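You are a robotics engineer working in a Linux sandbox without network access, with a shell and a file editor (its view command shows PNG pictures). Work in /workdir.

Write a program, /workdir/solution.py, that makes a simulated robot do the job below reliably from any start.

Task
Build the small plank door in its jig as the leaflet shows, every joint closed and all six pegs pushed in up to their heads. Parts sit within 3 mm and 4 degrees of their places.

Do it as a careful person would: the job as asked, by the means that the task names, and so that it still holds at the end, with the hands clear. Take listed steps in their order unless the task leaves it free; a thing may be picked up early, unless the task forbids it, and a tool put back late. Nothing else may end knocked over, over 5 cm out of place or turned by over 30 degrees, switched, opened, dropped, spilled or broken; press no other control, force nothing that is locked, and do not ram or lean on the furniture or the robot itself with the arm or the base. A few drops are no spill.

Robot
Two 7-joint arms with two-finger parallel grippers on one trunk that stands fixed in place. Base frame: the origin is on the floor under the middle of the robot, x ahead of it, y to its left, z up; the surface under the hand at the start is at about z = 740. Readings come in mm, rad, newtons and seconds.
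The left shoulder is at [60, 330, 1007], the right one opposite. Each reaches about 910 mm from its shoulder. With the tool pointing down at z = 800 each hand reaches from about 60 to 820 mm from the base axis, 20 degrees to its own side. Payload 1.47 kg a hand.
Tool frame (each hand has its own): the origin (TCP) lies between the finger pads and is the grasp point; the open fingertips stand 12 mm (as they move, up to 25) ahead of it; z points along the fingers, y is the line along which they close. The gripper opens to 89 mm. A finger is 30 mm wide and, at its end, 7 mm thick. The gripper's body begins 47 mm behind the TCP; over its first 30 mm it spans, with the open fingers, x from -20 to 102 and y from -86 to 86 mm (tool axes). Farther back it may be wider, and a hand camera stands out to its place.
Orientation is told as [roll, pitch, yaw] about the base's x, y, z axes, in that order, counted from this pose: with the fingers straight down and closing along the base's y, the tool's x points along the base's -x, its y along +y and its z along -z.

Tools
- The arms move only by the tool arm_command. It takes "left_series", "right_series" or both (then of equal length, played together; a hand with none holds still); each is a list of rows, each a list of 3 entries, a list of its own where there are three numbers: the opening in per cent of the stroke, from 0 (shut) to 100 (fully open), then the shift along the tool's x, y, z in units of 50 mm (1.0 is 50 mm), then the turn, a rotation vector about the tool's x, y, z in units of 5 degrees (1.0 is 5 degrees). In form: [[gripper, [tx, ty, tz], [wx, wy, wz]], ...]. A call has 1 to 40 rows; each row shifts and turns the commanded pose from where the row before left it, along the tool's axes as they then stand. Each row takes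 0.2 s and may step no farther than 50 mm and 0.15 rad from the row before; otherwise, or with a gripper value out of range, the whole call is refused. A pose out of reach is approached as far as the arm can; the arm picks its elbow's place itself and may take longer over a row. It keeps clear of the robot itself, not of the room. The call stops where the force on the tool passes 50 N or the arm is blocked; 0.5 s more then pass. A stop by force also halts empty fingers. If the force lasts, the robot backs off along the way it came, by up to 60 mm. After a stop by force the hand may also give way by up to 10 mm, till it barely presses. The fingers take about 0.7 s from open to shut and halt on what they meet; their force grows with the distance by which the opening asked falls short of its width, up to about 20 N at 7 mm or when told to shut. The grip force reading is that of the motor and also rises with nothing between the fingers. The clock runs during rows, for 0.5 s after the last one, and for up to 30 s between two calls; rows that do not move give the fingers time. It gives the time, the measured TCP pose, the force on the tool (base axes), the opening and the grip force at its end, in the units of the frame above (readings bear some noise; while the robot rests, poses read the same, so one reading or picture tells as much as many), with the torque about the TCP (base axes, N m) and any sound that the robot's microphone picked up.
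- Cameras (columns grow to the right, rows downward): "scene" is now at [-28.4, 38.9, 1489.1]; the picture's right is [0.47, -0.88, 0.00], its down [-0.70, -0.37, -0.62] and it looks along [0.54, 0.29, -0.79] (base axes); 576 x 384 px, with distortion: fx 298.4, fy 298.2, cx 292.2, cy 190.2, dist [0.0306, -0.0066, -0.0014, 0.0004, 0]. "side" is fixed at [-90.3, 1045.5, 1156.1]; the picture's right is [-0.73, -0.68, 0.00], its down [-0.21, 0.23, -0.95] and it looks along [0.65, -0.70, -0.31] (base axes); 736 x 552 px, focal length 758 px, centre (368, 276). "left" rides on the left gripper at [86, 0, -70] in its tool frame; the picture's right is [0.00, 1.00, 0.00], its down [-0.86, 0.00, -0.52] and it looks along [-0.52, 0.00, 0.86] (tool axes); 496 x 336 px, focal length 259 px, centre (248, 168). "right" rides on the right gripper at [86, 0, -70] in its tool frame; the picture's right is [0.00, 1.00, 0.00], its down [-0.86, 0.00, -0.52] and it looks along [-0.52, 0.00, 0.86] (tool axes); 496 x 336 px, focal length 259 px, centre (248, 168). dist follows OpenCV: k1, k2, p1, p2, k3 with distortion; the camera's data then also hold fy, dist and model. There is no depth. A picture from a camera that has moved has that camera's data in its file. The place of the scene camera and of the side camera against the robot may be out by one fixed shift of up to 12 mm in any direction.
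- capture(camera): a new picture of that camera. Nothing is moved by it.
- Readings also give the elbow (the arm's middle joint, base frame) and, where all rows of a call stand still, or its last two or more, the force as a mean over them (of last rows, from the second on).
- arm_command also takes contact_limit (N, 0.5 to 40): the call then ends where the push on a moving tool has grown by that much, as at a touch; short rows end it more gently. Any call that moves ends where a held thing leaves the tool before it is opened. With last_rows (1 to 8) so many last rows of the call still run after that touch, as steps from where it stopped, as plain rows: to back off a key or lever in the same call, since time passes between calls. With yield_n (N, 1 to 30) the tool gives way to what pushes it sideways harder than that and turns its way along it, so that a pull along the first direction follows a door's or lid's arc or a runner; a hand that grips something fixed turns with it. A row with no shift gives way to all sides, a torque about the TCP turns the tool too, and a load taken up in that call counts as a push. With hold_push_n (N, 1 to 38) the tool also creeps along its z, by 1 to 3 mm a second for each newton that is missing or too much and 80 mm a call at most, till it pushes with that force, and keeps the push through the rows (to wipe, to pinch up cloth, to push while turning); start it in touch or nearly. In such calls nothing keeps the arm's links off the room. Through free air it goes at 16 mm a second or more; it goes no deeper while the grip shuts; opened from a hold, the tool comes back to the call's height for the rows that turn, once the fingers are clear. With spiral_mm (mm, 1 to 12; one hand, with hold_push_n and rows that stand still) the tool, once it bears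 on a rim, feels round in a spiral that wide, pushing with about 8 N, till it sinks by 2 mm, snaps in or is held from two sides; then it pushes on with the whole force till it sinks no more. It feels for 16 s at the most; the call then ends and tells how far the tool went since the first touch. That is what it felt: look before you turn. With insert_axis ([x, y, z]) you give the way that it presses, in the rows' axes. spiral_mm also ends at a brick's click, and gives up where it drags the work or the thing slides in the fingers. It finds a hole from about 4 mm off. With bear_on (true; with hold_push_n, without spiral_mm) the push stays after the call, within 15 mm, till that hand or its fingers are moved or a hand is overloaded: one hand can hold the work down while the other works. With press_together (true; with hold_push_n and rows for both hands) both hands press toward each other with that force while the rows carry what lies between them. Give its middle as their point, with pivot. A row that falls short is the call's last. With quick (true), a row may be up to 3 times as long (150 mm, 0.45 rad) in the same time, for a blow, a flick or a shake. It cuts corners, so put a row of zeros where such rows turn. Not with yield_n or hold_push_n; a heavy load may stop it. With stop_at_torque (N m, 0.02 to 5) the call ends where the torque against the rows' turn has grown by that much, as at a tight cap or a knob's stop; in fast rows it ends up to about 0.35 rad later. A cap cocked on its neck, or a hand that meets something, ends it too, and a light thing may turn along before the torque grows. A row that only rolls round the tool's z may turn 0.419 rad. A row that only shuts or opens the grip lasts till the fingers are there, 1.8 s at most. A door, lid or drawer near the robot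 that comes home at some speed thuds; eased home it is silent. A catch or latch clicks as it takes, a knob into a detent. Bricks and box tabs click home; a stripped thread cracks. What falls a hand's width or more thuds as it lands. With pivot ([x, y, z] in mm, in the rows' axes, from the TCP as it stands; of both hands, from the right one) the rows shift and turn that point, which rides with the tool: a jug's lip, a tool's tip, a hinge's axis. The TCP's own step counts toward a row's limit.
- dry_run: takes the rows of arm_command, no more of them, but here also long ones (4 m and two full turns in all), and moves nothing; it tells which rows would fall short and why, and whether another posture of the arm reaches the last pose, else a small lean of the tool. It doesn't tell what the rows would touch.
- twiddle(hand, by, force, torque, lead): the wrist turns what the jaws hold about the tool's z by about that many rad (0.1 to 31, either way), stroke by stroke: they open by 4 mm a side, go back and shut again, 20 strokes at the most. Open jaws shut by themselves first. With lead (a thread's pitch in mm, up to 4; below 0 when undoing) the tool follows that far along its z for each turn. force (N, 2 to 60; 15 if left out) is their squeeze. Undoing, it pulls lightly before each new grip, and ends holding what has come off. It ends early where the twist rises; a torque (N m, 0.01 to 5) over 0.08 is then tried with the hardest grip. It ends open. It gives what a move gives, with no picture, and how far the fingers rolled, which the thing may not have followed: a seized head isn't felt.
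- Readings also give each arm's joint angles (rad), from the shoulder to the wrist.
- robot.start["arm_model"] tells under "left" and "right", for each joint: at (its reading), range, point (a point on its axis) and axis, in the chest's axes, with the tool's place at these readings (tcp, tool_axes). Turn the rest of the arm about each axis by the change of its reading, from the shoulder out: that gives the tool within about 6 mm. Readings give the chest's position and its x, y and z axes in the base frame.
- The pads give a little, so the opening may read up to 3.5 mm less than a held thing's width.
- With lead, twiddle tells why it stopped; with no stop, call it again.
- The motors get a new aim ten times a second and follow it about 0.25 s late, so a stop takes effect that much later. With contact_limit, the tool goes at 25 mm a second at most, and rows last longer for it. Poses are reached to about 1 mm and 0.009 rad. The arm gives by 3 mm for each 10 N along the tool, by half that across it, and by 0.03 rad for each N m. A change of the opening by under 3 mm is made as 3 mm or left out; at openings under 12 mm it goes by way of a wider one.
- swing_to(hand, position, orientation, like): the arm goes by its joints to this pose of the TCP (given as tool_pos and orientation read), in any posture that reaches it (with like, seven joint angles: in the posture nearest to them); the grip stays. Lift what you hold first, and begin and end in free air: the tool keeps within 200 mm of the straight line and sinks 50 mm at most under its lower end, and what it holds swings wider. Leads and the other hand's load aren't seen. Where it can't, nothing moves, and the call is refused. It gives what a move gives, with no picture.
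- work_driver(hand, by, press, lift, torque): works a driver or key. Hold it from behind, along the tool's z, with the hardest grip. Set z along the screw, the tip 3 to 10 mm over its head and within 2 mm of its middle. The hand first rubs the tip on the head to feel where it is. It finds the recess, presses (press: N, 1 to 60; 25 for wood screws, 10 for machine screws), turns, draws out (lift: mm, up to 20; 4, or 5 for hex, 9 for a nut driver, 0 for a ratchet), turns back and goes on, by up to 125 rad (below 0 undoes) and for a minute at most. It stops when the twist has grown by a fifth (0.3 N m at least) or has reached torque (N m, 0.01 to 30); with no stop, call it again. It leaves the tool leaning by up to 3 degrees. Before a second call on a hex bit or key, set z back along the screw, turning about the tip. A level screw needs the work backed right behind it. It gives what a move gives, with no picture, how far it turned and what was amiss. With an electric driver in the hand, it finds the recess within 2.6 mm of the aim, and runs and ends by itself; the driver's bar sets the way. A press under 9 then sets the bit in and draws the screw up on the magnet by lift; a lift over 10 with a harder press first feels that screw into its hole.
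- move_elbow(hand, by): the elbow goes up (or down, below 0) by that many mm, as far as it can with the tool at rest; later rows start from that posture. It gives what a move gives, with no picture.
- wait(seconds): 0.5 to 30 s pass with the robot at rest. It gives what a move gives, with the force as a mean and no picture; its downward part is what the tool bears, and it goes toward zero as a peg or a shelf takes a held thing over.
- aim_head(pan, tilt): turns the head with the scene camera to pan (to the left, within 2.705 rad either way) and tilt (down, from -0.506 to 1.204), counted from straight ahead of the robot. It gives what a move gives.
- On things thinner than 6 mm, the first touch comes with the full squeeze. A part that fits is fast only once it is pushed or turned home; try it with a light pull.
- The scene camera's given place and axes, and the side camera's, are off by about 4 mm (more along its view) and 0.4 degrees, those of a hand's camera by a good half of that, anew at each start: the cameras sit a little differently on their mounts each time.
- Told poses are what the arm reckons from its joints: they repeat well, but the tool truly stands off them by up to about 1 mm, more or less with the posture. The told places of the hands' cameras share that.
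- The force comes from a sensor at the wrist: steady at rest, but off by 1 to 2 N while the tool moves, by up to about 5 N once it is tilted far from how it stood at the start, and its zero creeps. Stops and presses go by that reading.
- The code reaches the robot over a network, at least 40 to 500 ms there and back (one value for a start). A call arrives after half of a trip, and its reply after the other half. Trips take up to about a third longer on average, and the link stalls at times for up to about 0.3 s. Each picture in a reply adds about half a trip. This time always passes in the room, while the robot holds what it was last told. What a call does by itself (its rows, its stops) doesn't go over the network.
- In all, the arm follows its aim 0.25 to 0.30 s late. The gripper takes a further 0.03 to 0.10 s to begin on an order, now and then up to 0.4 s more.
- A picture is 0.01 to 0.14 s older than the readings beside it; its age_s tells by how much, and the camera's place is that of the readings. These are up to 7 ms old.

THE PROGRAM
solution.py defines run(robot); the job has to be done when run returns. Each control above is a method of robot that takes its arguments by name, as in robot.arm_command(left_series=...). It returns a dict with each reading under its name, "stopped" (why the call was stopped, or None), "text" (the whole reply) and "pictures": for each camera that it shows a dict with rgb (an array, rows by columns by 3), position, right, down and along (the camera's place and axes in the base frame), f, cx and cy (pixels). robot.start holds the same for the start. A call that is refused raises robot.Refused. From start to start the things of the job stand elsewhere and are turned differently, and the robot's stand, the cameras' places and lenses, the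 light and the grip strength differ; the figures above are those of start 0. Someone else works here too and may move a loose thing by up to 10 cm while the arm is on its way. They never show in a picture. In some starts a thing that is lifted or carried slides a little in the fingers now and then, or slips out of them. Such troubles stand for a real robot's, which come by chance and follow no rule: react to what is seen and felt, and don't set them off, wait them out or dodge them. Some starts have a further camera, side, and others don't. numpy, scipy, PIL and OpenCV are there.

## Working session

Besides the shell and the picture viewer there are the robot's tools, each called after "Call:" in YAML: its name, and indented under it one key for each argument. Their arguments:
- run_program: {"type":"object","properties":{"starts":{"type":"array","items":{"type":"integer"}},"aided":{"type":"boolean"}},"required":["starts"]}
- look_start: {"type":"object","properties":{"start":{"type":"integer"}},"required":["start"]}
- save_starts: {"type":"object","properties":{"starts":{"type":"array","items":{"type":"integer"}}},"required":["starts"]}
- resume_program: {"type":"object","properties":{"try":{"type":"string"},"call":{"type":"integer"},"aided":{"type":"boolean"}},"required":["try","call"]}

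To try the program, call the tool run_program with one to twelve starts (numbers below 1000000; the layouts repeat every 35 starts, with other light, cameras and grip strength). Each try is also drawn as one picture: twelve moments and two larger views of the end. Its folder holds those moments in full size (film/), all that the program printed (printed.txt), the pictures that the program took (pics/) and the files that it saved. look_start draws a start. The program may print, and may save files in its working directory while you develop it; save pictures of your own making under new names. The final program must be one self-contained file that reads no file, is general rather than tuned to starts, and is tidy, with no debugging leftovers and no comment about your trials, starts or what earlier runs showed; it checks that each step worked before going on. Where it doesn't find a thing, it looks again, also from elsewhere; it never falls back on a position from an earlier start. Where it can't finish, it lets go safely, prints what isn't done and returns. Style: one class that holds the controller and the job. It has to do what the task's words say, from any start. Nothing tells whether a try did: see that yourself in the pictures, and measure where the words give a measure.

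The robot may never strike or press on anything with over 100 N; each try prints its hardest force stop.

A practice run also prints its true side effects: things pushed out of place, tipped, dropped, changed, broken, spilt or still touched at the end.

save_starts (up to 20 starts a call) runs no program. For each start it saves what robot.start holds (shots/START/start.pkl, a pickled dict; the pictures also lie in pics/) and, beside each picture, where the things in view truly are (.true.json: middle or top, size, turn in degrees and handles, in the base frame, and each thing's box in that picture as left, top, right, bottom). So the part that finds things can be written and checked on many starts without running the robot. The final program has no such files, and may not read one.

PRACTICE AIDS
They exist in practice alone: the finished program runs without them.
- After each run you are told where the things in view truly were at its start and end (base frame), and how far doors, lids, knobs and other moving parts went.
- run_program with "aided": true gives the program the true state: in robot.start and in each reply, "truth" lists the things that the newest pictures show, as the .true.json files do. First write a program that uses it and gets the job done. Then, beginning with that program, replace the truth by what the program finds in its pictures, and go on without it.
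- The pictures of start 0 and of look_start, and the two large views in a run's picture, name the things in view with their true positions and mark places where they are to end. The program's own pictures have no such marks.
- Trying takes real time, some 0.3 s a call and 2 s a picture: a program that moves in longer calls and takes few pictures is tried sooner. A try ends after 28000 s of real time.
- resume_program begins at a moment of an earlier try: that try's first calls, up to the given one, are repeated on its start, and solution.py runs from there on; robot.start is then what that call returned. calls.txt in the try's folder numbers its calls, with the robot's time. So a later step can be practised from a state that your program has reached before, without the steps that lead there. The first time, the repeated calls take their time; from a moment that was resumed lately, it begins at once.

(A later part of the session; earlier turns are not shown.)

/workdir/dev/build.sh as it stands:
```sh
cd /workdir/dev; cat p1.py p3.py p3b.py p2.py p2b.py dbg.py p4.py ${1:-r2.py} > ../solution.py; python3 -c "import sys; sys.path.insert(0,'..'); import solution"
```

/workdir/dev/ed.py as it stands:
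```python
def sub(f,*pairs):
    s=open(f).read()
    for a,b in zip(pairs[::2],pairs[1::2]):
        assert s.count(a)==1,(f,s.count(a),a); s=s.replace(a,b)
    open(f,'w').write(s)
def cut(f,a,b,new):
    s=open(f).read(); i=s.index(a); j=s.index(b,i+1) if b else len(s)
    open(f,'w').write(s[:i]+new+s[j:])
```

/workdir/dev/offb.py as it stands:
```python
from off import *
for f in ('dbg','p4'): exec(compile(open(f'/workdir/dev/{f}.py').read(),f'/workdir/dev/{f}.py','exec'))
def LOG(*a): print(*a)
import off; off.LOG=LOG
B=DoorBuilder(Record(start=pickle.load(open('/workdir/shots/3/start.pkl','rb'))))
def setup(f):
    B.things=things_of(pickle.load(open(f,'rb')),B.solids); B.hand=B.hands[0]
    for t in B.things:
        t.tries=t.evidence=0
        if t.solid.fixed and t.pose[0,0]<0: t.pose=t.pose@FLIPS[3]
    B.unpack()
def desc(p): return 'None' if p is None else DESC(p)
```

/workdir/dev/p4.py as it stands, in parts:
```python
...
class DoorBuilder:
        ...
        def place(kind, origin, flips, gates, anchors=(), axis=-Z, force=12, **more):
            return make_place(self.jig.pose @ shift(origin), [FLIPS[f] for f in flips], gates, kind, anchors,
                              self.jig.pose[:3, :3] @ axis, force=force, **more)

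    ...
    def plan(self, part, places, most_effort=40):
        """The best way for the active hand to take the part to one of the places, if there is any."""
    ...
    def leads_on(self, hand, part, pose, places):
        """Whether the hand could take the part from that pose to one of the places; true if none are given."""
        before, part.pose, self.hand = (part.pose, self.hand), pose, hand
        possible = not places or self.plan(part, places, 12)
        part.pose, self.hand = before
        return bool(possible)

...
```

```bash
cd /workdir/dev; sed -n 420,730p p4.py
```

```text
                stored = depth_among(self.all_of("peg block"), thing.pose[:3, 3]) > 0
                spread = IN_HOLE if stored else spread_of(thing.solid)
                if not self.track(thing, views, spread, thing.solid.doubts, 20 if thing is part else 180):
                    self.forget(thing)
        if not any(t is part for t in self.things):
            raise RuntimeError(f"the {part.solid.name} isn't where it was")
        self.check_groove(part, views)

    def search(self, places):
        """Looks for what is lost, near where it was and all over the bench; again if the places wait for it."""
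        waiting = {place.kind for place in places} - {t.solid.name for t in self.loose()}
        for entry in list(self.lost):
            hints = [entry.pose] + [self.goal(p) @ flip for p in places if p.kind == entry.name for flip in p.flips]
            for _ in range(2 if entry.name in waiting | {"stile"} else 2 - entry.searches):
                x, y = self.jig.pose[:2, 3] + self.random.uniform(-30, 30, 2)
                if entry.searches % 2:
                    views = self.sweep(x + np.arange(-200, 200, 130), y + np.arange(-340, 600, 180))
                else:
                    views = self.circle(entry.pose[:3, 3], 280 + 0.5 * self.solids[entry.name].high.max())
                entry.searches += 1
                if not self.discover([entry.name], views, hints):
                    self.lost = [other for other in self.lost if other is not entry]
                    break

    # ------------------------------------------------------------ planning

    def leaflet(self):
        """The places in the door, step by step."""
        def place(kind, origin, flips, gates, anchors=(), axis=-Z, force=12, **more):
            return make_place(self.jig.pose @ shift(origin), [FLIPS[f] for f in flips], gates, kind, anchors,
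                              self.jig.pose[:3, :3] @ axis, force=force, **more)

        lower = place("stile", (0, 0, 50), (0, 3), (24,), probes=np.r_[PROBES[:9] / 2, PROBES[1:9]])
        rails = [place("end rail" if y else "middle rail", (0, y, 130), flips, (39,), [(lower, (0, y, 20))])
                 for y, flips in zip(JOINTS, ((0, 2), (0, 1, 2, 3), (1, 3)))]
        boards = [[place("board", (0, 85 * s, z), (0, 1, 2, 3), (262 - z, 223 - z),
                         [(rails[1], (0, 20 * s, 60)), (rails[1 + s], (0, -15 * s, 60))], slide=min(195 - z, 80))
                   for s in SIDES] for z in (96, 162)]
        upper = place("stile", (0, 0, 210), (1, 2), (39,), [(rail, (0, 0, 99)) for rail in rails])
        pegs = [place("peg", (-3, y, z + up), (0,), (30,), [(stile, (-11, y, up))], X, **more)
                for stile, z, up, more in ((lower, 50, -3, dict(slide=12)), (upper, 210, 3, dict(force=8, give=15, price=5)))
                for y in JOINTS]
        return [[lower], rails, *boards, [upper], pegs]

    def goal(self, place):
        """The place's pose, corrected by where the parts that make it up really stand."""
        anchors = [(other, point) for other, point in place.anchors if other.part]
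        if not anchors:
            return place.pose
        wanted = np.array([apply(other.pose, point) for other, point in anchors])
        errors = np.array([apply(other.part.pose @ other.flip, point) for other, point in anchors]) - wanted
        arms = wanted - wanted.mean(0)
        twist = np.cross(arms, errors)[:, 2].sum() / (np.square(arms).sum() + 1)
        return shift(errors.mean(0)) @ place.pose @ turn(Z * twist)

    def misfit(self, part, place):
        """How far the part's corners stand beside the place and short of it, and which way round it is."""
        corners, goal, fits = block(*zip(part.solid.low, part.solid.high)), self.goal(place), []
        for flip in place.flips:
            errors = apply(goal @ flip, corners) - apply(pick_pose(part), corners)
            fits.append((norm(np.cross(errors, place.axis), axis=1).max(), (errors @ place.axis).max(), flip))
        return min(fits, key=lambda fit: fit[0])

    def feasible(self, poses, width):
        """Which of the poses, all turned alike, are within the arm's length and keep the hand off the table."""
        lowest = poses[:, 2, 3] - poses[0, 2, 3] - hand_extent(poses[0], width, -Z)
        return (lowest > self.table + 1.5) & (stretch(self.hand.arm, poses) < REACH)

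    def options(self, part, places):
        """Every hold on the part that is in reach both where it lies and at one of the places, best first."""
        pose, families, rows = pick_pose(part), [], [np.empty((0, 3))]
        ends = [(place, flip, self.goal(place) @ flip) for place in places for flip in place.flips]
        for grip in part.solid.grips:
            holds = np.tile(grip.tool, (len(grip.origins), 1, 1))
            holds[:, :3, 3] = grip.origins
            picks = pose @ holds
            if not len(picks) or picks[0, 2, 2] > -0.2:
                continue
            usable, takes = self.feasible(picks, grip.width), {}
            for place, flip, goal in ends:
                homes = goal @ holds
                if homes[0, 2, 2] > 0.05 or homes[0, :3, 2] @ place.axis < -0.05:
                    continue
                cameras, length = homes @ MOUNT, np.abs(place.axis @ goal[:3, :3]) @ part.solid.high
                sights = unit(goal[:3, 3] + place.axis * length - cameras[:, :3, 3])
                blindness = np.maximum(0.85 - sights @ cameras[0, :3, 2], 0) + abs(np.arccos(sights @ place.axis) - 0.5)
                watched = bool(place.anchors) and place.kind != "board"
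                costs = (grip.faults + picks[0, 2, 2] + homes[0, 2, 2] + place.price + 2 * blindness * watched
                         + self.random.uniform(0, max(part.tries - 1, 0)))
                entries = shift(-place.axis * (place.depth + 6)) @ homes
                index = np.flatnonzero(usable & self.feasible(homes, grip.width) & self.feasible(entries, grip.width))
                rows.append(np.c_[costs[index], np.full(len(index), len(families)), index])
                families.append(Record(place=place, flip=flip, goal=goal, holds=holds, takes=takes, width=grip.width, tries=0))
        rows = np.vstack(rows)
        for cost, f, i in rows[rows[:, 0].argsort()]:
            family = families[int(f)]
            hold = family.holds[int(i)]
            take = family.takes.setdefault(i, Record(pose=pose @ hold, hold=hold, width=family.width, room=None))
            if family.tries < 1 and take.room != 0:
                yield Record(part=part, take=take, place=family.place, flip=family.flip, home=family.goal @ hold,
                             cost=cost, family=family, short=None, ease=None)

    def check_take(self, take, solid, cloud):
        """Finds the opening for this hold, and the room that the hand has on its way down to it."""
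        take.room, take.back = 0, unit(Z - take.pose[2, 1] * take.pose[:3, 1])
        if hand_room(take.hold, take.width + 5, solid.cloud, 3) > 2:
            own = apply(take.pose @ inverse(take.hold), solid.cloud)
            for gap in (7, 3.5):
                room = self.clearance(take.pose, take.width + 2 * gap, cloud, most=gap)
                if room > max(take.room + 0.5, 0.8) and all(
                        hand_room(shift(up * take.back) @ take.pose, take.width + 2 * gap, points, 1) > 0.8
                        for up in (12, 26, 42, 60) for points in (own, cloud)):
                    take.room, take.opening = room, take.width + 2 * gap
                if take.room > 3:
                    break

    def check_home(self, plan, cloud):
        """Finds how far short of the place the hand has to let go; gives the room it has till there."""
        place = plan.place

        def room(level):
            return min(self.clearance(shift(-level * place.axis) @ plan.home, width, cloud, most=5)
                       for width in (plan.take.width, plan.take.opening))

        levels, enough = np.arange(0, place.slide + 1, 4), 4 if place.kind == "board" else 1
        plan.short = levels[bisect_left(levels[:-1], enough, key=room)]
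        if room(plan.short) < enough:
            return 0
        return min(room(level) for level in np.arange(plan.short, place.depth + 30, 25))

    def approach(self, home, place):
        """Where the hand stops on its way to a place."""
        entry = shift(-place.axis * (place.depth + 6)) @ home
        return self.lifted(entry, 24) if place.axis[2] < -0.5 else shift(-24 * place.axis) @ entry

    def check_path(self, plan):
        """Finds the whole path of a plan; gives the ease with which the arm can follow it."""
        take, place, cloud, best = plan.take, plan.place, self.obstacles(plan.part), 0
        plan.above, plan.steps = shift(60 * take.back) @ take.pose, self.way_out(plan.part)
        plan.out = [shift(step) @ take.pose for step in plan.steps]
        before, load = self.approach(plan.home, place), (plan.part.solid, inverse(take.hold))
        for long_way in (False, True):
            if best < 0.5 and (carry := self.route(plan.out[1], before, take.width, cloud, load, long_way)):
                path = [*between(plan.above, take.pose), *between(take.pose, plan.out[0]), *between(*plan.out), *carry,
                        *between(before, shift(-place.axis * plan.short) @ plan.home)]
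                for ease, _ in self.postures(plan.above, path, take.opening, cloud)[1][:1]:
                    if ease * (1 - 0.3 * long_way) > best:
                        best, plan.path = ease * (1 - 0.3 * long_way), path
        return best

    def plan(self, part, places, most_effort=40):
        """The best way for the active hand to take the part to one of the places, if there is any."""
        options = self.options(part, places if self.way_out(part) else [])
        near_part = self.obstacles(part, part.pose[:3, 3], 200 + part.solid.high.max())
        near_place = {id(place): self.obstacles(part, place.pose[:3, 3], 300) for place in places}
        queue, effort = [(plan.cost, id(plan), plan) for plan in islice(options, 1)], 0
        while queue:
            plan = heappop(queue)[2]
            if plan.ease:
                return plan
            if effort > most_effort:
                continue
            if plan.short is None:
                for fresh in islice(options, 1):
                    heappush(queue, (fresh.cost, id(fresh), fresh))
                if plan.take.room is None:
                    self.check_take(plan.take, part.solid, near_part)
                room = plan.take.room and self.check_home(plan, near_place[id(plan.place)])
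                extra = room >= 1 and 3 / min(room, 4) + 3 / min(plan.take.room, 4) - 1.49 + 3 * plan.short / (plan.place.slide + 4)
                effort += 0.002
            elif plan.family.tries < 1:
                plan.ease = self.check_path(plan)
                plan.family.tries += 1 if plan.ease else 0.5
                extra = plan.ease and 0.01 + 2 * (1 + part.tries) * (1 - plan.ease) ** 3
                effort += 1
            else:
                continue
            if extra:
                plan.cost += extra
                heappush(queue, (plan.cost - 0.3 - 0.3 * bool(plan.ease), id(plan), plan))
        return None

    def way_out(self, part):
        """Shifts, one after another, that take the part clear of its neighbours; none if something lies on it."""
        others = [t for t in self.things if t is not part and t.solid.wooden]
        skin = apply(part.pose, part.solid.inner)
        length = part.pose[:3, np.argmax(part.solid.high)]
        for first in (0 * Z, -38 * length, 38 * length):
            if first[2] >= min(self.table - 5 - skin[:, 2].min(), 0) and all(
                    (depth_among(others, skin + first + Z * up) > 0).mean() < 0.015 for up in (2, 8, 20, 40, 60)):
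                return [first, first + Z * next(up for up in range(75, 999, 25)
                                                if depth_among(others, skin + first + Z * up).max() < -12)]
        return None

    def blockers(self, place):
        """The loose parts that lie in the way to a place."""
        way = np.vstack([apply(shift(-place.axis * level) @ place.pose, self.solids[place.kind].cloud)
                         for level in np.arange(0, place.depth + 40, 15)])
        return [t for t in self.loose() if depth_among([t], way).max() > -3]

    def spots(self, part, flips):
        """Free places where the part can be put down, to be taken anew; the cheapest leave it ready for the door."""
        solid, others, spots = part.solid, [t for t in self.things if t is not part], []

        if solid.name == "board":
            for rack, (x, y, _), on_end in product(self.all_of("rack"), BOARD_SLOTS, (0, 1)):
                pose = resting(solid, rack.pose @ shift(x, y, 8), turn(X * np.pi / 2 * on_end))
                if all(norm((t.pose - pose)[:3, 3] * (1, 0.2, 0.2 + (t is part))) > 20 for t in self.loose()):
                    spots.append(make_place(pose, FLIPS, (16,), price=x / 40 + 8 * on_end - 16))
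        if solid.name == "stile":
            for base, yaw, roll in product(self.all_of("stand") + self.all_of("peg block"), (0, -0.7, 0.7), (-0.3, 0.3)):
                pose = resting(solid, base.pose @ shift(Z * base.solid.high[2]) @ turn(Z * yaw), turn(Y * roll))
                if base.solid.name == "stand" or not yaw:
                    spots.append(make_place(pose, flips, price=10))
        flat = turn(Y * np.pi / 2 * (solid.name not in ("stile", "peg")))
        for price, base in self.clearings(part, flat)[:30:3]:
            spots.append(make_place(resting(solid, base, flat), flips, price=price))
            if solid.name == "stile":
                spots.append(make_place(resting(solid, base, turn(Y * 0.6)), FLIPS, price=price + 18))
            if "rail" in solid.name:
                spots.append(make_place(resting(solid, base, turn(X * np.pi / 2) @ flat), FLIPS, price=price + 4))
        return [s for s in spots if overlap(Record(solid=solid, pose=s.pose), others) < 0.01]

    def clearings(self, part, spin):
        """Prices and frames on the bench where the part, turned so in that frame, has room; the handiest first."""
        solid, cloud, found = part.solid, self.obstacles(part)[::4] * (X + Y) + Z * self.table, []
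        for x, y, yaw in product(range(-190, 170, 50), range(-360, 560, 50), np.radians(np.arange(-90, 91, 30))):
            base = shift(apply(self.jig.pose, (x, y, 0))) @ turn(Z * yaw)
            room = -depth_in(solid, apply(inverse(base @ spin), cloud)).max()
            if room > 20 and (apply(base @ spin, solid.cloud) - self.jig.pose[:3, 3] > CORNER).all():
                length, price = (base @ spin)[:3, np.argmax(solid.high)], 40 / min(room, 60) + 2 * (x > 0 and abs(y) < 250)
                for hand, weight in ((self.hands[0], "rail" in solid.name), (self.hand, 0)):
                    out = (base[:3, 3] - hand.arm.points[0]) * (X + Y)
                    far = np.clip(norm(out) / 30 - 22, 0, 2)
                    price += abs(norm(out) - 500) / 200 + far + (weight + far) * (1 - abs(unit(out) @ length))
                found.append((price, base))
        return sorted(found, key=lambda f: f[0])

    def leads_on(self, hand, part, pose, places):
        """Whether the hand could take the part from that pose to one of the places; true if none are given."""
        before, part.pose, self.hand = (part.pose, self.hand), pose, hand
        possible = not places or self.plan(part, places, 12)
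        part.pose, self.hand = before
        return bool(possible)

    def bars_way(self, plan, places):
        """Whether the part, once in its place, would keep a rail behind the jig from going to one of the others."""
        part, jig = plan.part, self.jig.pose
        rails = [t for t in self.loose() if t is not part and "rail" in t.solid.name and t.pose[0, 3] > jig[0, 3]]
        before, part.pose = part.pose, plan.place.pose
        open_ways = all(self.leads_on(self.hand, t, t.pose, [p for p in places if p is not plan.place and p.kind == t.solid.name])
                        for t in rails)
        part.pose = before
        if not open_ways: LOG("BARS", part.solid.name)
        return not open_ways

    def detour(self, part, places):
        """The best plan for the active hand to put the part down where it can go on to one of the places."""
        stile = part.solid.name == "stile"
        spots = self.spots(part, places[0].flips if places and stile else FLIPS)
        for _ in range(8):
            plan = self.plan(part, [s for s in spots if s.gates], 20)
            plan = plan or self.plan(part, [s for s in spots if not s.gates], 20)
            if not plan or stile or self.leads_on(self.hands[0], part, plan.place.pose @ plan.flip, places):
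                return plan
            plan.place.flips = [f for f in plan.place.flips if f is not plan.flip and part.solid.name == "end rail"]
        return None

    def slides(self, part):
        """Ways to slide the part to a clearing, first lengthwise and then across, as its poses at their corners."""
        flat = turn(lean(top_face(part.pose), Z)) @ placed(part.pose, np.zeros(3))
        length, cloud = flat[:3, np.argmax(part.solid.high)] * (X + Y), self.obstacles(part)
        tree, rim = cKDTree(cloud[cloud[:, 2] < part.pose[2, 3] + 20, :2]), part.solid.edges[::3, :3]

        def room(pose):
            return np.minimum(tree.query(apply(pose, rim)[:, :2], distance_upper_bound=9)[0] / 9, 1).mean()

        def widens(a, b):
            step = offset(a, b)
            rooms = [room(nudge(a, step * share)) for share in np.linspace(0, 1, 6 + int(norm(step) / 15))]
            return (np.maximum.accumulate(rooms) - rooms).max() < 0.06

        halts = [halt for run in range(-240, 241, 40) if widens(part.pose, halt := shift(run * length) @ part.pose)]
        ways, used = [], set()
        for price, base in self.clearings(part, flat):
            end = resting(part.solid, base, flat)
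            for halt in halts:
                run, across = norm((halt - part.pose)[:2, 3]), norm((end - halt)[:2, 3])
                if across < 200 and norm((end - part.pose)[:2, 3]) > 25:
                    ways.append((price + abs(heading(base[:, 0])) / 3 + (run + across) / 200, halt, end))
        for _, halt, end in sorted(ways, key=lambda way: way[0])[:1500]:
            if id(end) not in used and widens(halt, end):
                used.add(id(end))
                yield part.pose, halt, end

    def drags(self, part):
        """Plans for sliding a part with the fingertips on its top: their opening, and the corners of their path."""
        length, cloud = part.pose[:3, np.argmax(part.solid.high)], self.obstacles(part)
        down, skin = -top_face(part.pose), apply(part.pose, part.solid.skin[:, :3])
        top, width = skin[skin @ down < (skin @ down).min() + 1].mean(0), np.clip(part.solid.high.max() - 45, 0, 50)
        square = tool_pose(top, lean(-Z, down) + Z * (heading(length) - np.pi / 2))

        def free(pose):
            return stretch(self.hand.arm, pose) < REACH - 10 and self.clearance(pose, width, cloud) > 4

        tools = [touching(square @ turn(Z * spin) @ turn(Y * tilt), width, down, top)
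                 for spin in np.radians((0, 180, 90, -90, 45, -45, 135, -135))[:2 if width > 25 else 8]
                 for tilt in (0, 0.3, -0.3, 0.6, -0.6, 0.85, -0.85)]
        tools = [tool for tool in tools if free(tool) and free(shift(0, 0, 50) @ tool)][:10]
        for corners in islice(self.slides(part), 16 * bool(tools)):
            for tool in tools:
```

```bash
cd /workdir/dev; sed -n 730,1020p p4.py; cat r2.py; ps aux | grep t8 | head; cat /tmp/a.txt
```

```text
            for tool in tools:
                stops = [shift(0, 0, 50) @ tool] + [pose @ inverse(part.pose) @ tool for pose in corners]
                path = [pose for a, b in zip(stops, [*stops[1:], shift(0, 0, 50) @ stops[-1]]) for pose in between(a, b)]
                if all(map(free, path)) and self.postures(stops[0], path, width, cloud)[1]:
                    yield Record(part=part, width=width, stops=stops, path=path, end=corners[-1])
                    break

    def plan_drag(self, part, places):
        """The best plan to slide the part to where it can be taken to one of the places, or at least be taken."""
        plans = list(islice(self.drags(part), 6))
        sequels = (self.hands[0], places), (self.hand, plans and self.spots(part, FLIPS))
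        return next((p for (hand, goals), p in product(sequels, plans) if self.leads_on(hand, part, p.end, goals)), None)

    # ------------------------------------------------------------ handling

    def take(self, plan):
        """Picks the part up as planned."""
        hand, part, take = self.hand, plan.part, plan.take
        part.tries += 1
        if not (self.travel(plan.above, plan.path, max(take.opening, 70))
                or self.travel(plan.above, plan.path[:6], take.opening)):
            raise RuntimeError("there is no way to the " + part.solid.name)
        self.confirm(part)
        self.open_to(take.opening)
        if not self.feel(pick_pose(part) @ take.hold, 8):
            raise RuntimeError("the fingers met something beside the " + part.solid.name)
        self.confirm(part)
        miss = offset(pick_pose(part) @ take.hold, hand.pose)
        self.open_to(0)
        if not -5 < hand.width - take.width < 4:
            self.open_to(take.opening)
            raise RuntimeError(f"the fingers didn't get the {part.solid.name}")
        self.held, self.errand, self.grip = part, plan, inverse(nudge(take.hold, miss * (1, 0, 1, 0, 1, 0)))
        if not all(self.feel(goal, 25) for goal in [shift(step) @ hand.aim for step in plan.steps if step.any()]):
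            raise RuntimeError(f"the {part.solid.name} didn't come free")

    def check_grip(self):
        """Looks how the held part sits in the fingers; gives the view."""
        view, across, peg = self.snap(), np.abs(self.grip[1, :3]) > 0.7, self.held.solid.name == "peg"
        spread = np.r_[np.where(across, 0.5, 1 if peg else 2), np.where(across, 0.06 if peg else 0.03, 0.008)]
        doubts = [turn(across * angle) for angle in (0, -0.1, 0.1)[:1 + 2 * peg]]
        edge_on = self.hand.width < 10
        if not edge_on and not self.track(self.held, [view], spread, doubts, 12, 3.5):
            raise RuntimeError(f"the {self.held.solid.name} isn't in the fingers as it should be")
        self.grip = inverse(self.hand.pose) @ self.held.pose
        return view

    def deliver(self, plan):
        """Takes the held part to its place, feels it in and lets go."""
        hand, part, place, aside = self.hand, plan.part, plan.place, np.zeros(3)
        sideways = np.array([np.cross(self.jig.pose[:3, 1], place.axis), self.jig.pose[:3, 1]])

        def at(level):
            return shift(aside - place.axis * level) @ self.goal(place) @ plan.flip @ inverse(self.grip)

        def level_now():
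            return (self.goal(place)[:3, 3] - part.pose[:3, 3]) @ place.axis

        self.check_grip()
        if not self.travel(self.approach(at(0), place), between(at(place.depth + 6), at(plan.short))):
            raise RuntimeError(f"there is no way to the place of the {part.solid.name}")
        self.check_grip()
        self.feel(at(place.depth + 6), 5)
        for gate, end in zip(place.gates, [*np.add(place.gates[1:], 6), plan.short + 4 - place.give / 2]):
            for probe in aside + place.probes @ sideways:
                view, aside = self.check_grip(), probe
                for other, _ in place.anchors:
                    self.track(other.part, [view], FINE, least=60)
                self.feel(at(max(level_now() - 2, gate + 4)), 8)
                entered = self.feel(at(gate - 7), 5, 1) or level_now() < gate - 4
                if entered and part.solid.name == "stile":
                    self.check_grip()
                    entered = self.misfit(part, place)[1] < gate - 3
                LOG("  probe", gate, probe, entered, "level %.1f" % level_now())
                if entered and (self.feel(at(end), place.force, 2.5) or level_now() < max(end + 5, gate - 30, 9)):
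                    break
                self.feel(shift(-place.axis * max(gate + 6 - level_now(), 6)) @ hand.aim, 25)
            else:
                raise RuntimeError(f"the {part.solid.name} doesn't enter its place")
        self.feel(at(plan.short or -OVERSHOOT), place.force, 1)
        LOG("  home level %.1f short %d" % (level_now(), plan.short))
        if place.give:
            self.follow(between(hand.aim, at(max(level_now() + place.give, -1.5)), step=1))
        self.let_go(plan.take.opening, -place.axis * (place.depth - plan.short + 35))
        part.pose = self.goal(place) @ plan.flip

    def let_go(self, opening, retreat):
        """Opens the fingers and draws them off the part."""
        hand, self.held = self.hand, None
        self.open_to(opening)
        if abs(unit(retreat) @ hand.aim[:3, 1]) > 0.3:
            retreat = -60 * hand.aim[:3, 2]
        self.feel(shift(retreat) @ hand.aim, 15)
        self.rise()

    def put_back(self):
        """Lays the held part down where it was taken or, with no way there, where the hand is."""
        plan, part = self.errand, self.held
        if plan.place.axis[2] > -0.5:
            self.feel(shift(-40 * plan.place.axis) @ self.hand.aim, 25)
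        self.rise()
        any(self.travel(shift(Z * up) @ plan.out[1]) for up in (0, 60))
        height = -hand_extent(self.hand.aim, plan.take.opening, -Z) - self.table
        self.feel(shift(Z * (2 - height)) @ self.hand.aim, 10, 2.5)
        self.held = None
        self.open_to(plan.take.width + 5)
        self.let_go(plan.take.opening, 50 * Z)
        for other, _ in plan.place.anchors if part.tries > 1 else ():
            self.secure(other.part, other)

    def recover(self):
        """After a setback: gets the hand empty and clear."""
        for _ in range(3):
            with suppress(RuntimeError, self.robot.Refused):
                return self.put_back() if self.held else self.rise()
        if self.held:
            self.let_go(self.errand.take.opening, 50 * Z)

    def inspect(self, part, place):
        """Looks at a part in the door and at those that it joins."""
        ahead, aside = {"end rail": (0, 0.8), "peg": (0, 0.4)}.get(place.kind, (0.3, 0.4))
        height = 170 + 0.4 * part.solid.high.max()
        views = [view for s in SIDES for view in self.look(part.pose[:3, 3], (0.6 + s * ahead, s * aside), height)]
        for other, _ in place.anchors:
            if not self.track(other.part, views, 2 * FINE, least=60):
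                self.secure(other.part, other)
        outward, peg = -place.axis @ part.pose[:3, :3], place.kind == "peg"
        doubts = [shift(outward * level) @ roll for level in np.arange(0, place.depth, 5)
                  for roll in (ROLLS if peg else ROLLS[:1])]
        part.pose = self.goal(place) @ self.misfit(part, place)[2]
        if not self.track(part, views, 1.5 * IN_HOLE if peg else 3 * FINE, doubts):
            self.forget(part)
            raise RuntimeError(f"the {part.solid.name} isn't in its place")
        self.check_groove(part, views)
        LOG("  inspect", part.solid.name, offset(self.goal(place), part.pose @ self.misfit(part, place)[2]) * (1, 1, 1, 57, 57, 57), np.array(self.misfit(part, place)[:2]))

    def press(self, part, place):
        """Pushes a part home with the tips of the shut fingers; gives how far short they stopped."""
        hand, goal = self.hand, self.goal(place)
        _, gap, flip = self.misfit(part, place)
        slope = (part.pose @ flip)[2, 1]
        raised = np.copysign(min(50 + 5000 * abs(slope), 120), slope) * (place.kind == "stile")
        spot = apply(goal, Y * raised) - place.axis * (np.abs(place.axis @ goal[:3, :3]) @ part.solid.high)
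        cloud = self.obstacles(part, spot)
        poses = [self.jig.pose @ tool_pose((0, 0, 0), np.radians(a))
                 for a in product((0, -15, 15), (0, -20, -35, -50), (-90, 90, 0, 180))]
        for pose in sorted(poses, key=lambda p: round(-p[:3, 2] @ place.axis + abs(p[:3, 1] @ place.axis), 2)):
            pose = touching(pose, 0, place.axis, spot)
            near, far = (shift(-place.axis * (gap + d)) @ pose for d in (6, 35))
            if stretch(hand.arm, pose) < REACH and self.clearance(pose, 0, cloud) > 2 and (
                    self.travel(far, between(far, pose), 0)):
                self.feel(near, 8)
                self.feel(shift(place.axis * OVERSHOOT) @ pose, place.force * (1 + gap / (gap + 3)), 1)
                short = (pose[:3, 3] - hand.pose[:3, 3]) @ place.axis
                LOG("  pressed", short)
                self.follow(between(hand.aim, near, step=1.5) + between(near, far, step=10))
                self.rise()
                return short
        return gap

    def secure(self, part, place):
        """Checks that the part is home, pressing it if not, and only then counts it as built in."""
        board, peg, felt = place.kind == "board", place.kind == "peg", np.inf
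        slacks = (3.5, 4.2, 4.8) if board or part.place and not peg else (1.5, 2.2, 2.8)
        part.place = place.part = None
        for slack in slacks:
            self.inspect(part, place)
            beside, gap, flip = self.misfit(part, place)
            if beside > 7:
                break
            if gap < slack or abs(felt) < 1.5 and (board or gap < 5 and not peg):
                part.place, place.part, place.flip = place, part, flip
                return
            felt = self.press(part, place)
        raise RuntimeError(f"the {part.solid.name} doesn't sit right")

    def carry(self, plan):
        LOG("PLAN", DESC(plan))
        self.take(plan)
        self.deliver(plan)

    def drag(self, plan):
        """Slides a part over the bench with two fingertips pressed on its top."""
        hand, part = self.hand, plan.part
        part.tries += 1
        LOG("PUSH", part.solid.name, part.pose[:3, 3], [s[:3, 3] for s in plan.stops], np.degrees(tool_angles(plan.stops[0])), np.degrees(tool_angles(plan.stops[-1])))
        if not self.travel(plan.stops[0], plan.path, plan.width):
            raise RuntimeError("there is no way to the " + part.solid.name)
        self.confirm(part)
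        if not self.feel(shift(0, 0, 6) @ plan.stops[1], 5):
            raise RuntimeError("the fingers met something beside the " + part.solid.name)
        self.feel(shift(0, 0, -4) @ plan.stops[1], 4, 1)
        for stop in plan.stops[2:]:
            self.follow([hand.aim] * 3 + between(hand.aim, stop, step=9), hold_push_n=4)
        part.pose = plan.end
        self.follow(between(hand.aim, shift(0, 0, 50) @ hand.aim))

    def set_aside(self, part, places=()):
        """Moves a part to a handier spot on its way to the places, by any means; tells whether there is one."""
        left, right = self.hands
        means = [(self.detour, self.carry), (self.plan_drag, self.drag)][::-1 if part.tries % 4 == 3 else 1]
        for hand in (left, right):
            self.hand = hand
            found = next(((act, plan) for planner, act in means if (plan := planner(part, places))), None)
            self.hand = left
            if found and hand is right:
                self.switch_to(right)
                if right.mount is MOUNT:
                    views = self.circle(self.all_of("rack")[0].pose[:3, 3] - 60 * X, 300)
                    right.mount = calibrate(right.mount, views, [t for t in self.things if t.solid.wooden], False)
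                    LOG("right mount", offset(MOUNT, right.mount) * (1, 1, 1, 1e3, 1e3, 1e3))
                self.examine(part)
                found = next(((act, plan) for planner, act in means if (plan := planner(part, places))), found)
            if found:
                act, plan = found
                act(plan)
                self.examine(part)
                return True
        return False

    def candidates(self, places):
        """The loose parts for these places: far rails before the door bars the way, and a stile the right way up."""
        parts = [t for t in self.loose() if t.solid.name in [place.kind for place in places]]
        if places[0].kind == "stile":
            return sorted(parts, key=lambda t: -t.pose[2, 2] * places[0].flips[0][2, 2])[:1]
        return sorted(parts, key=lambda t: (t.tries // 3, t.pose[0, 3] * (-1 if "rail" in t.solid.name else 1)))

    def advance(self, places):
        """Fills one of the places, or makes that easier by moving a part."""
        self.search(places)
        parts, blockers = self.candidates(places), [self.blockers(place) for place in places]
        for part, place in product(parts, places):
            if place.kind == part.solid.name and max(self.misfit(part, place)[:2]) < 4 and not part.tries:
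                part.tries += 1
                return self.secure(part, place)
        for part in parts:
            free = [p for p, b in zip(places, blockers) if p.kind == part.solid.name and all(t is part for t in b)]
            if free and self.way_out(part):
                self.examine(part)
                plan = self.plan(part, free)
                if not plan: LOG("PLAN none", part.solid.name, part.pose[:3, 3])
                if (not plan or not part.tries and self.bars_way(plan, places)) and self.set_aside(part, free):
                    return None
                if plan:
                    self.carry(plan)
                    return self.secure(part, plan.place)
        stuck = sum(blockers, []) or parts
        nearness = [(depth_among(stuck, apply(t.pose, t.solid.cloud)).max(), t) for t in self.loose()]
        for depth, part in sorted(nearness, key=lambda n: 30 * n[1].tries - n[0]):
            if depth > (-60 if part.solid.name in FRAME else -3):
                self.examine(part)
                if self.set_aside(part):
                    return None
        raise RuntimeError("no part can be taken")

    def open_places(self):
        """The empty places of the first step that has any."""
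        return next(filter(None, ([place for place in step if not place.part] for step in self.steps)), [])

    def proceed(self):
        """Does the next piece of work; tells whether the door is then finished and checked."""
        self.switch_to(self.hands[0])
        if not self.steps:
            self.survey()
        elif self.open_places():
            self.advance(self.open_places())
        else:
            for place in self.steps[-2] + self.steps[-1]:
                self.secure(place.part, place)
            return True
        return False

    def build(self):
        RESUME(self)
        patience, most, trouble = 2, -1, None
        while patience:
            CHECKPOINT(self)
            try:
                if self.proceed():
                    break
            except (RuntimeError, self.robot.Refused) as error:
                LOG("SETBACK", error)
                trouble = error
                self.recover()
            built = sum(bool(place.part) for step in self.steps for place in step) if self.steps else -1
            patience, most = (PATIENCE, built) if built > most else (patience - 1, most)
        with suppress(RuntimeError, self.robot.Refused):
            self.park()
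        if not patience:
            missing = [place.kind for step in self.steps for place in step if not place.part]
            print(f"Not done: {', '.join(missing) or 'the door'} ({trouble})")


def run(robot):
    try:
        DoorBuilder(PROXY(robot)).build()
        LOG("cpu", time.process_time(), "calls", CALLS[0], "rss", __import__("resource").getrusage(0).ru_maxrss >> 10)
    except BaseException:
        open("log.txt", "a").write(traceback.format_exc())
agent     9402  0.0  0.0   7696  3272 ?        S    01:40   0:00 timeout 570 python3 t8.py 39r 59r 35r 37r 41r 48r 51r 58r 60r 63r 69r 47r 22r 29r 30r 31r 32r
agent     9478  0.0  0.0   4320  2680 ?        S    01:42   0:00 grep t8
```

```bash
cd /workdir/dev; python3 - <<'E'
from ed import sub
sub('p4.py', '''        before, part.pose = part.pose, plan.place.pose
        open_ways = all(self.leads_on(self.hand, t, t.pose, [p for p in places if p is not plan.place and p.kind == t.solid.name])
                        for t in rails)
''', '''        rest = [place for place in places if place is not plan.place]
        before, part.pose = part.pose, plan.place.pose
        open_ways = all(self.leads_on(self.hand, t, t.pose, [p for p in rest if p.kind == t.solid.name]) for t in rails)
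''')
E
cat final.py; sleep 240; cat /tmp/a.txt | cut -c1-200; ps aux | grep t8 | head -2
```

```text
import re
src=''.join(open(f'/workdir/dev/{f}.py').read() for f in ('p1','p3','p3b','p2','p2b','p4'))
lines=[l for l in src.split('\n') if not re.search(r'\b(LOG|KEEP|SAVE|FORCE|CHECKPOINT|RESUME)\(',l)]
src='\n'.join(lines).rstrip()+'\n\n\ndef run(robot):\n    DoorBuilder(robot).build()\n'
src=re.sub(r'\n{4,}','\n\n\n',src)
compile(src,'solution.py','exec')
import sys
open(sys.argv[1] if len(sys.argv)>1 else '/workdir/solution.py','w').write(src)
print(len(src.split('\n')),'lines; longest',max(map(len,src.split('\n'))))
== 39r [672. 341.] s1.00/0(0s) BARS middle rail
  ASIDE left middle rail at [808. 444. 776.] -> [532. 430. 751.] cost 0.5 ease 1.00 w 50/64 pick [ -14. -19. -160.] home [ 0. 0. -
== 59r [672. 290.] s1.00/0(0s) PLAN none end rail [770.99 712.62 750.35]
  DRAG left end rail [array([769., 711.]), array([769., 711.]), array([582., 729.])] [  20.  -32. -148.] [ 34.   1. -88.] (3s) 
  FAIL no part can be taken (0s) []
== 35r [522. 340.] s1.00/0(0s) BARS middle rail
  ASIDE left middle rail at [676. 634. 751.] -> [332. 880. 751.] cost 0.5 ease 1.00 w 50/64 pick [ -0. -0. -130.] home [ 0. 0. 90.
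== 37r [573. 239.] s1.00/0(0s) 
== 41r [671. 240.] s1.00/0(0s) 
== 48r [622. 240.] 
  ASIDE left end rail at [548. 414. 762.] -> [482. 730. 751.] cost 0.0 ease 1.00 w 40/54 pick [ -6. -9. -35.] home [ -0. 0. -150.]
== 51r [622. 239.] s1.00/0(0s) 
== 58r [672. 290.] 
  ASIDE left end rail at [595. 278. 761.] -> [532. 180. 751.] cost 0.7 ease 0.81 w 40/54 pick [ -5. -9. -28.] home [ -0. -0. -90.]
== 60r [522. 241.] s1.00/0(0s) 
== 63r [571. 341.] s1.00/0(0s) 
== 69r [622. 340.] s1.00/0(0s) 
== 47r [572. 240.] s1.00/0(0s) 
== 22r [622. 240.] 
  ASIDE left end rail at [683. 405. 768.] -> [481. 730. 750.] cost 0.0 ease 0.88 w 40/54 pick [ -0. 15. 178.] home [ 0. -0. -150.]
== 29r [572. 289.] s1.00/0(0s) 
== 30r [571. 340.] s1.00/0(0s) 
== 31r [521. 240.] 
  ASIDE left end rail at [466. 89. 769.] -> [380. 730. 751.] cost -0.6 ease 0.70 w 40/54 pick [ 0. -15. 171.] home [ 0. -0. 30.] s
== 32r [622. 241.] s1.00/0(0s) 
agent     9501  0.0  0.0   4320  2640 ?        S    01:46   0:00 grep t8
```

```bash
cd /workdir/dev; cat t8.py; grep -E "PLAN|PUSH|SETBACK|BARS" ../runs/020_start59/log.txt | cut -c1-220 | head -30
```

```text
from offb import *
def LOG(*a): pass
T=[time.time()]
def dt(): d=time.time()-T[0]; T[0]=time.time(); return d
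def carry(p):
    short=p.place.kind and p.part.solid.name in('peg','stile')
    print(('%s%.2f/%d(%.0fs)'%(p.part.solid.name[0],p.ease,p.short,dt())) if short else '\n  '+('' if p.place.kind else 'ASIDE '+B.hand.name+' ')+' '.join(DESC(p).split())+' (%.0fs)'%dt(),end=' ',flush=True)
    p.part.pose=p.place.pose@p.flip; p.part.tries+=1; p.place.f=p.flip
def drag(p):
    part=p.part
    print('\n  DRAG',B.hand.name,part.solid.name,[s[:2,3].round() for s in p.stops[1:]],np.degrees(tool_angles(p.stops[0])).round(),np.degrees(tool_angles(p.stops[-1])).round(),'(%.0fs)'%dt(),end=' ',flush=True); part.pose=p.end; part.tries+=1
def secure(part,place): part.place,place.part,place.flip=place,part,place.f
def switch(h): B.hand=h
B.carry,B.drag,B.secure,B.switch_to=carry,drag,secure,switch; B.examine=B.search=lambda x:None; B.hands[1].mount=MOUNT.copy()
def play(last=None):
    for n in range(24):
        B.hand=B.hands[0]
        if not (places:=B.open_places()) or places[0].kind==last: break
        try: B.advance(places)
        except RuntimeError as e: print('\n  FAIL',e,'(%.0fs)'%dt(),[t.pose[:3,3] for t in B.candidates(places)]); break
if __name__=='__main__':
  for s in sys.argv[1:]:
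    setup(sorted(glob.glob(f'../runs/*_start{s.rstrip("r")}/things.pkl'))[-1]); print('\n==',s,B.jig.pose[:2,3].round(),end=' ')
    play('board' if s[-1]=='r' else None)
  550 PLAN stile at [540. 262. 761.] -> [672. 290. 789.] cost -1.7 ease 1.00 w 22/36 pick [  0.   0. -95.] home [  0.   0. -90.] short 0 grip [ 0.  0. 12.] n16
  639 PLAN none end rail [770.94 712.42 751.63]
  654 PUSH end rail [770.94 712.42 751.63] [array([770.65, 712.27, 839.92]), array([770.65, 712.27, 789.92]), array([770.65, 712.27, 789.92]), array([581.6 , 729.35, 788.41])] [  17.73  -29.17 -148.64] [ 34.37   0.81 -88
  688 SETBACK the end rail isn't where it was
  736 PLAN end rail at [770. 430. 776.] -> [672. 125. 869.] cost -0.1 ease 0.68 w 40/54 pick [ -6.  -4. -59.] home [   0.  -80. -180.] short 0 grip [-11.  -0.   4.] n37
  753 SETBACK the fingers didn't get the end rail
  773 PLAN end rail at [769. 429. 775.] -> [672. 125. 869.] cost -0.3 ease 0.70 w 40/54 pick [ -6.  -4. -59.] home [   0.  -80. -180.] short 0 grip [-17.  -0.   4.] n37
  853 PLAN middle rail at [766. 438. 755.] -> [672. 290. 869.] cost -0.1 ease 0.64 w 50/64 pick [-15.  -8. -60.] home [   0.  -70. -180.] short 0 grip [-14.   0. -11.] n36
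  922 PLAN end rail at [593. 727. 751.] -> [672. 455. 869.] cost -0.3 ease 0.83 w 40/54 pick [  1.  10. 174.] home [   0.  -80. -180.] short 0 grip [-17.  -0.   6.] n31
 1023 PLAN board at [612. -30. 782.] -> [672. 375. 835.] cost -0.4 ease 1.00 w 8/22 pick [-10.  -0.  90.] home [-10.  -0.  90.] short 24 grip [ 1.  4. 43.] n30
 1099 PLAN board at [652. -30. 781.] -> [672. 205. 835.] cost -0.4 ease 1.00 w 8/22 pick [-10.   0.  90.] home [-10.  -0.  90.] short 24 grip [ 1.  4. 42.] n26
 1159 PLAN board at [692. -30. 782.] -> [672. 375. 901.] cost -1.3 ease 0.53 w 8/22 pick [-10.   0.  90.] home [-10.  -0.  90.] short 0 grip [ 1.  1. 19.] n30
 1251 PLAN none board [732.56 -30.34 781.81]
 1344 PLAN board at [732. -31. 781.] -> [612. -30. 780.] cost -19.0 ease 0.69 w 8/22 pick [ 20.   0. -90.] home [-20.  -0.  90.] short 0 grip [-0.  5. 23.] n39
 1435 PLAN board at [611. -32. 783.] -> [672. 205. 901.] cost -1.6 ease 0.70 w 8/22 pick [  0.  -0. -90.] home [-0. -0. 90.] short 0 grip [ 1. -0. 19.] n46
 1523 PLAN stile at [456. 306. 760.] -> [672. 290. 949.] cost -1.6 ease 1.00 w 22/36 pick [-10.  -1.  93.] home [ 10.  -0. -90.] short 0 grip [ 1. -5. 13.] n45
 1598 PLAN peg at [520. 552. 767.] -> [669. 290. 786.] cost 1.3 ease 0.63 w 12/19 pick [ -0. -21.   0.] home [  0. -20.   0.] short 0 grip [-33.   0.  15.] n67
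 1666 PLAN peg at [520. 591. 767.] -> [669. 125. 786.] cost 1.6 ease 0.70 w 12/26 pick [ -0. -21.  -0.] home [  0. -20.   0.] short 4 grip [-33.   0.  15.] n67
 1760 PLAN peg at [520. 629. 767.] -> [669. 455. 786.] cost 1.6 ease 0.95 w 12/19 pick [ -0. -31.  -0.] home [  0. -30.   0.] short 0 grip [-34.   0.  11.] n20
 1827 PLAN peg at [520. -67. 768.] -> [669. 290. 952.] cost 5.1 ease 1.00 w 12/26 pick [-0. -3. -0.] home [ 0. -0.  0.] short 0 grip [-26.  -1.  10.] n27
 1886 PLAN peg at [520. -30. 768.] -> [669. 125. 952.] cost 5.1 ease 1.00 w 12/26 pick [-0. -3. -0.] home [ 0. -0.  0.] short 0 grip [-27.  -0.  10.] n22
 1977 PLAN peg at [520.   9. 768.] -> [669. 455. 952.] cost 5.7 ease 0.31 w 12/26 pick [-0. -3. -0.] home [ 0. -0.  0.] short 0 grip [-28.   0.  10.] n29
```

```bash
cd /workdir; sh dev/build.sh; wc -l solution.py; cat dev/conf.json; df -h /workdir | tail -1
```

```text
1823 solution.py
{"limit":4200,"text":1}
/dev/vda        252G  8.0G   74G  10% /
```

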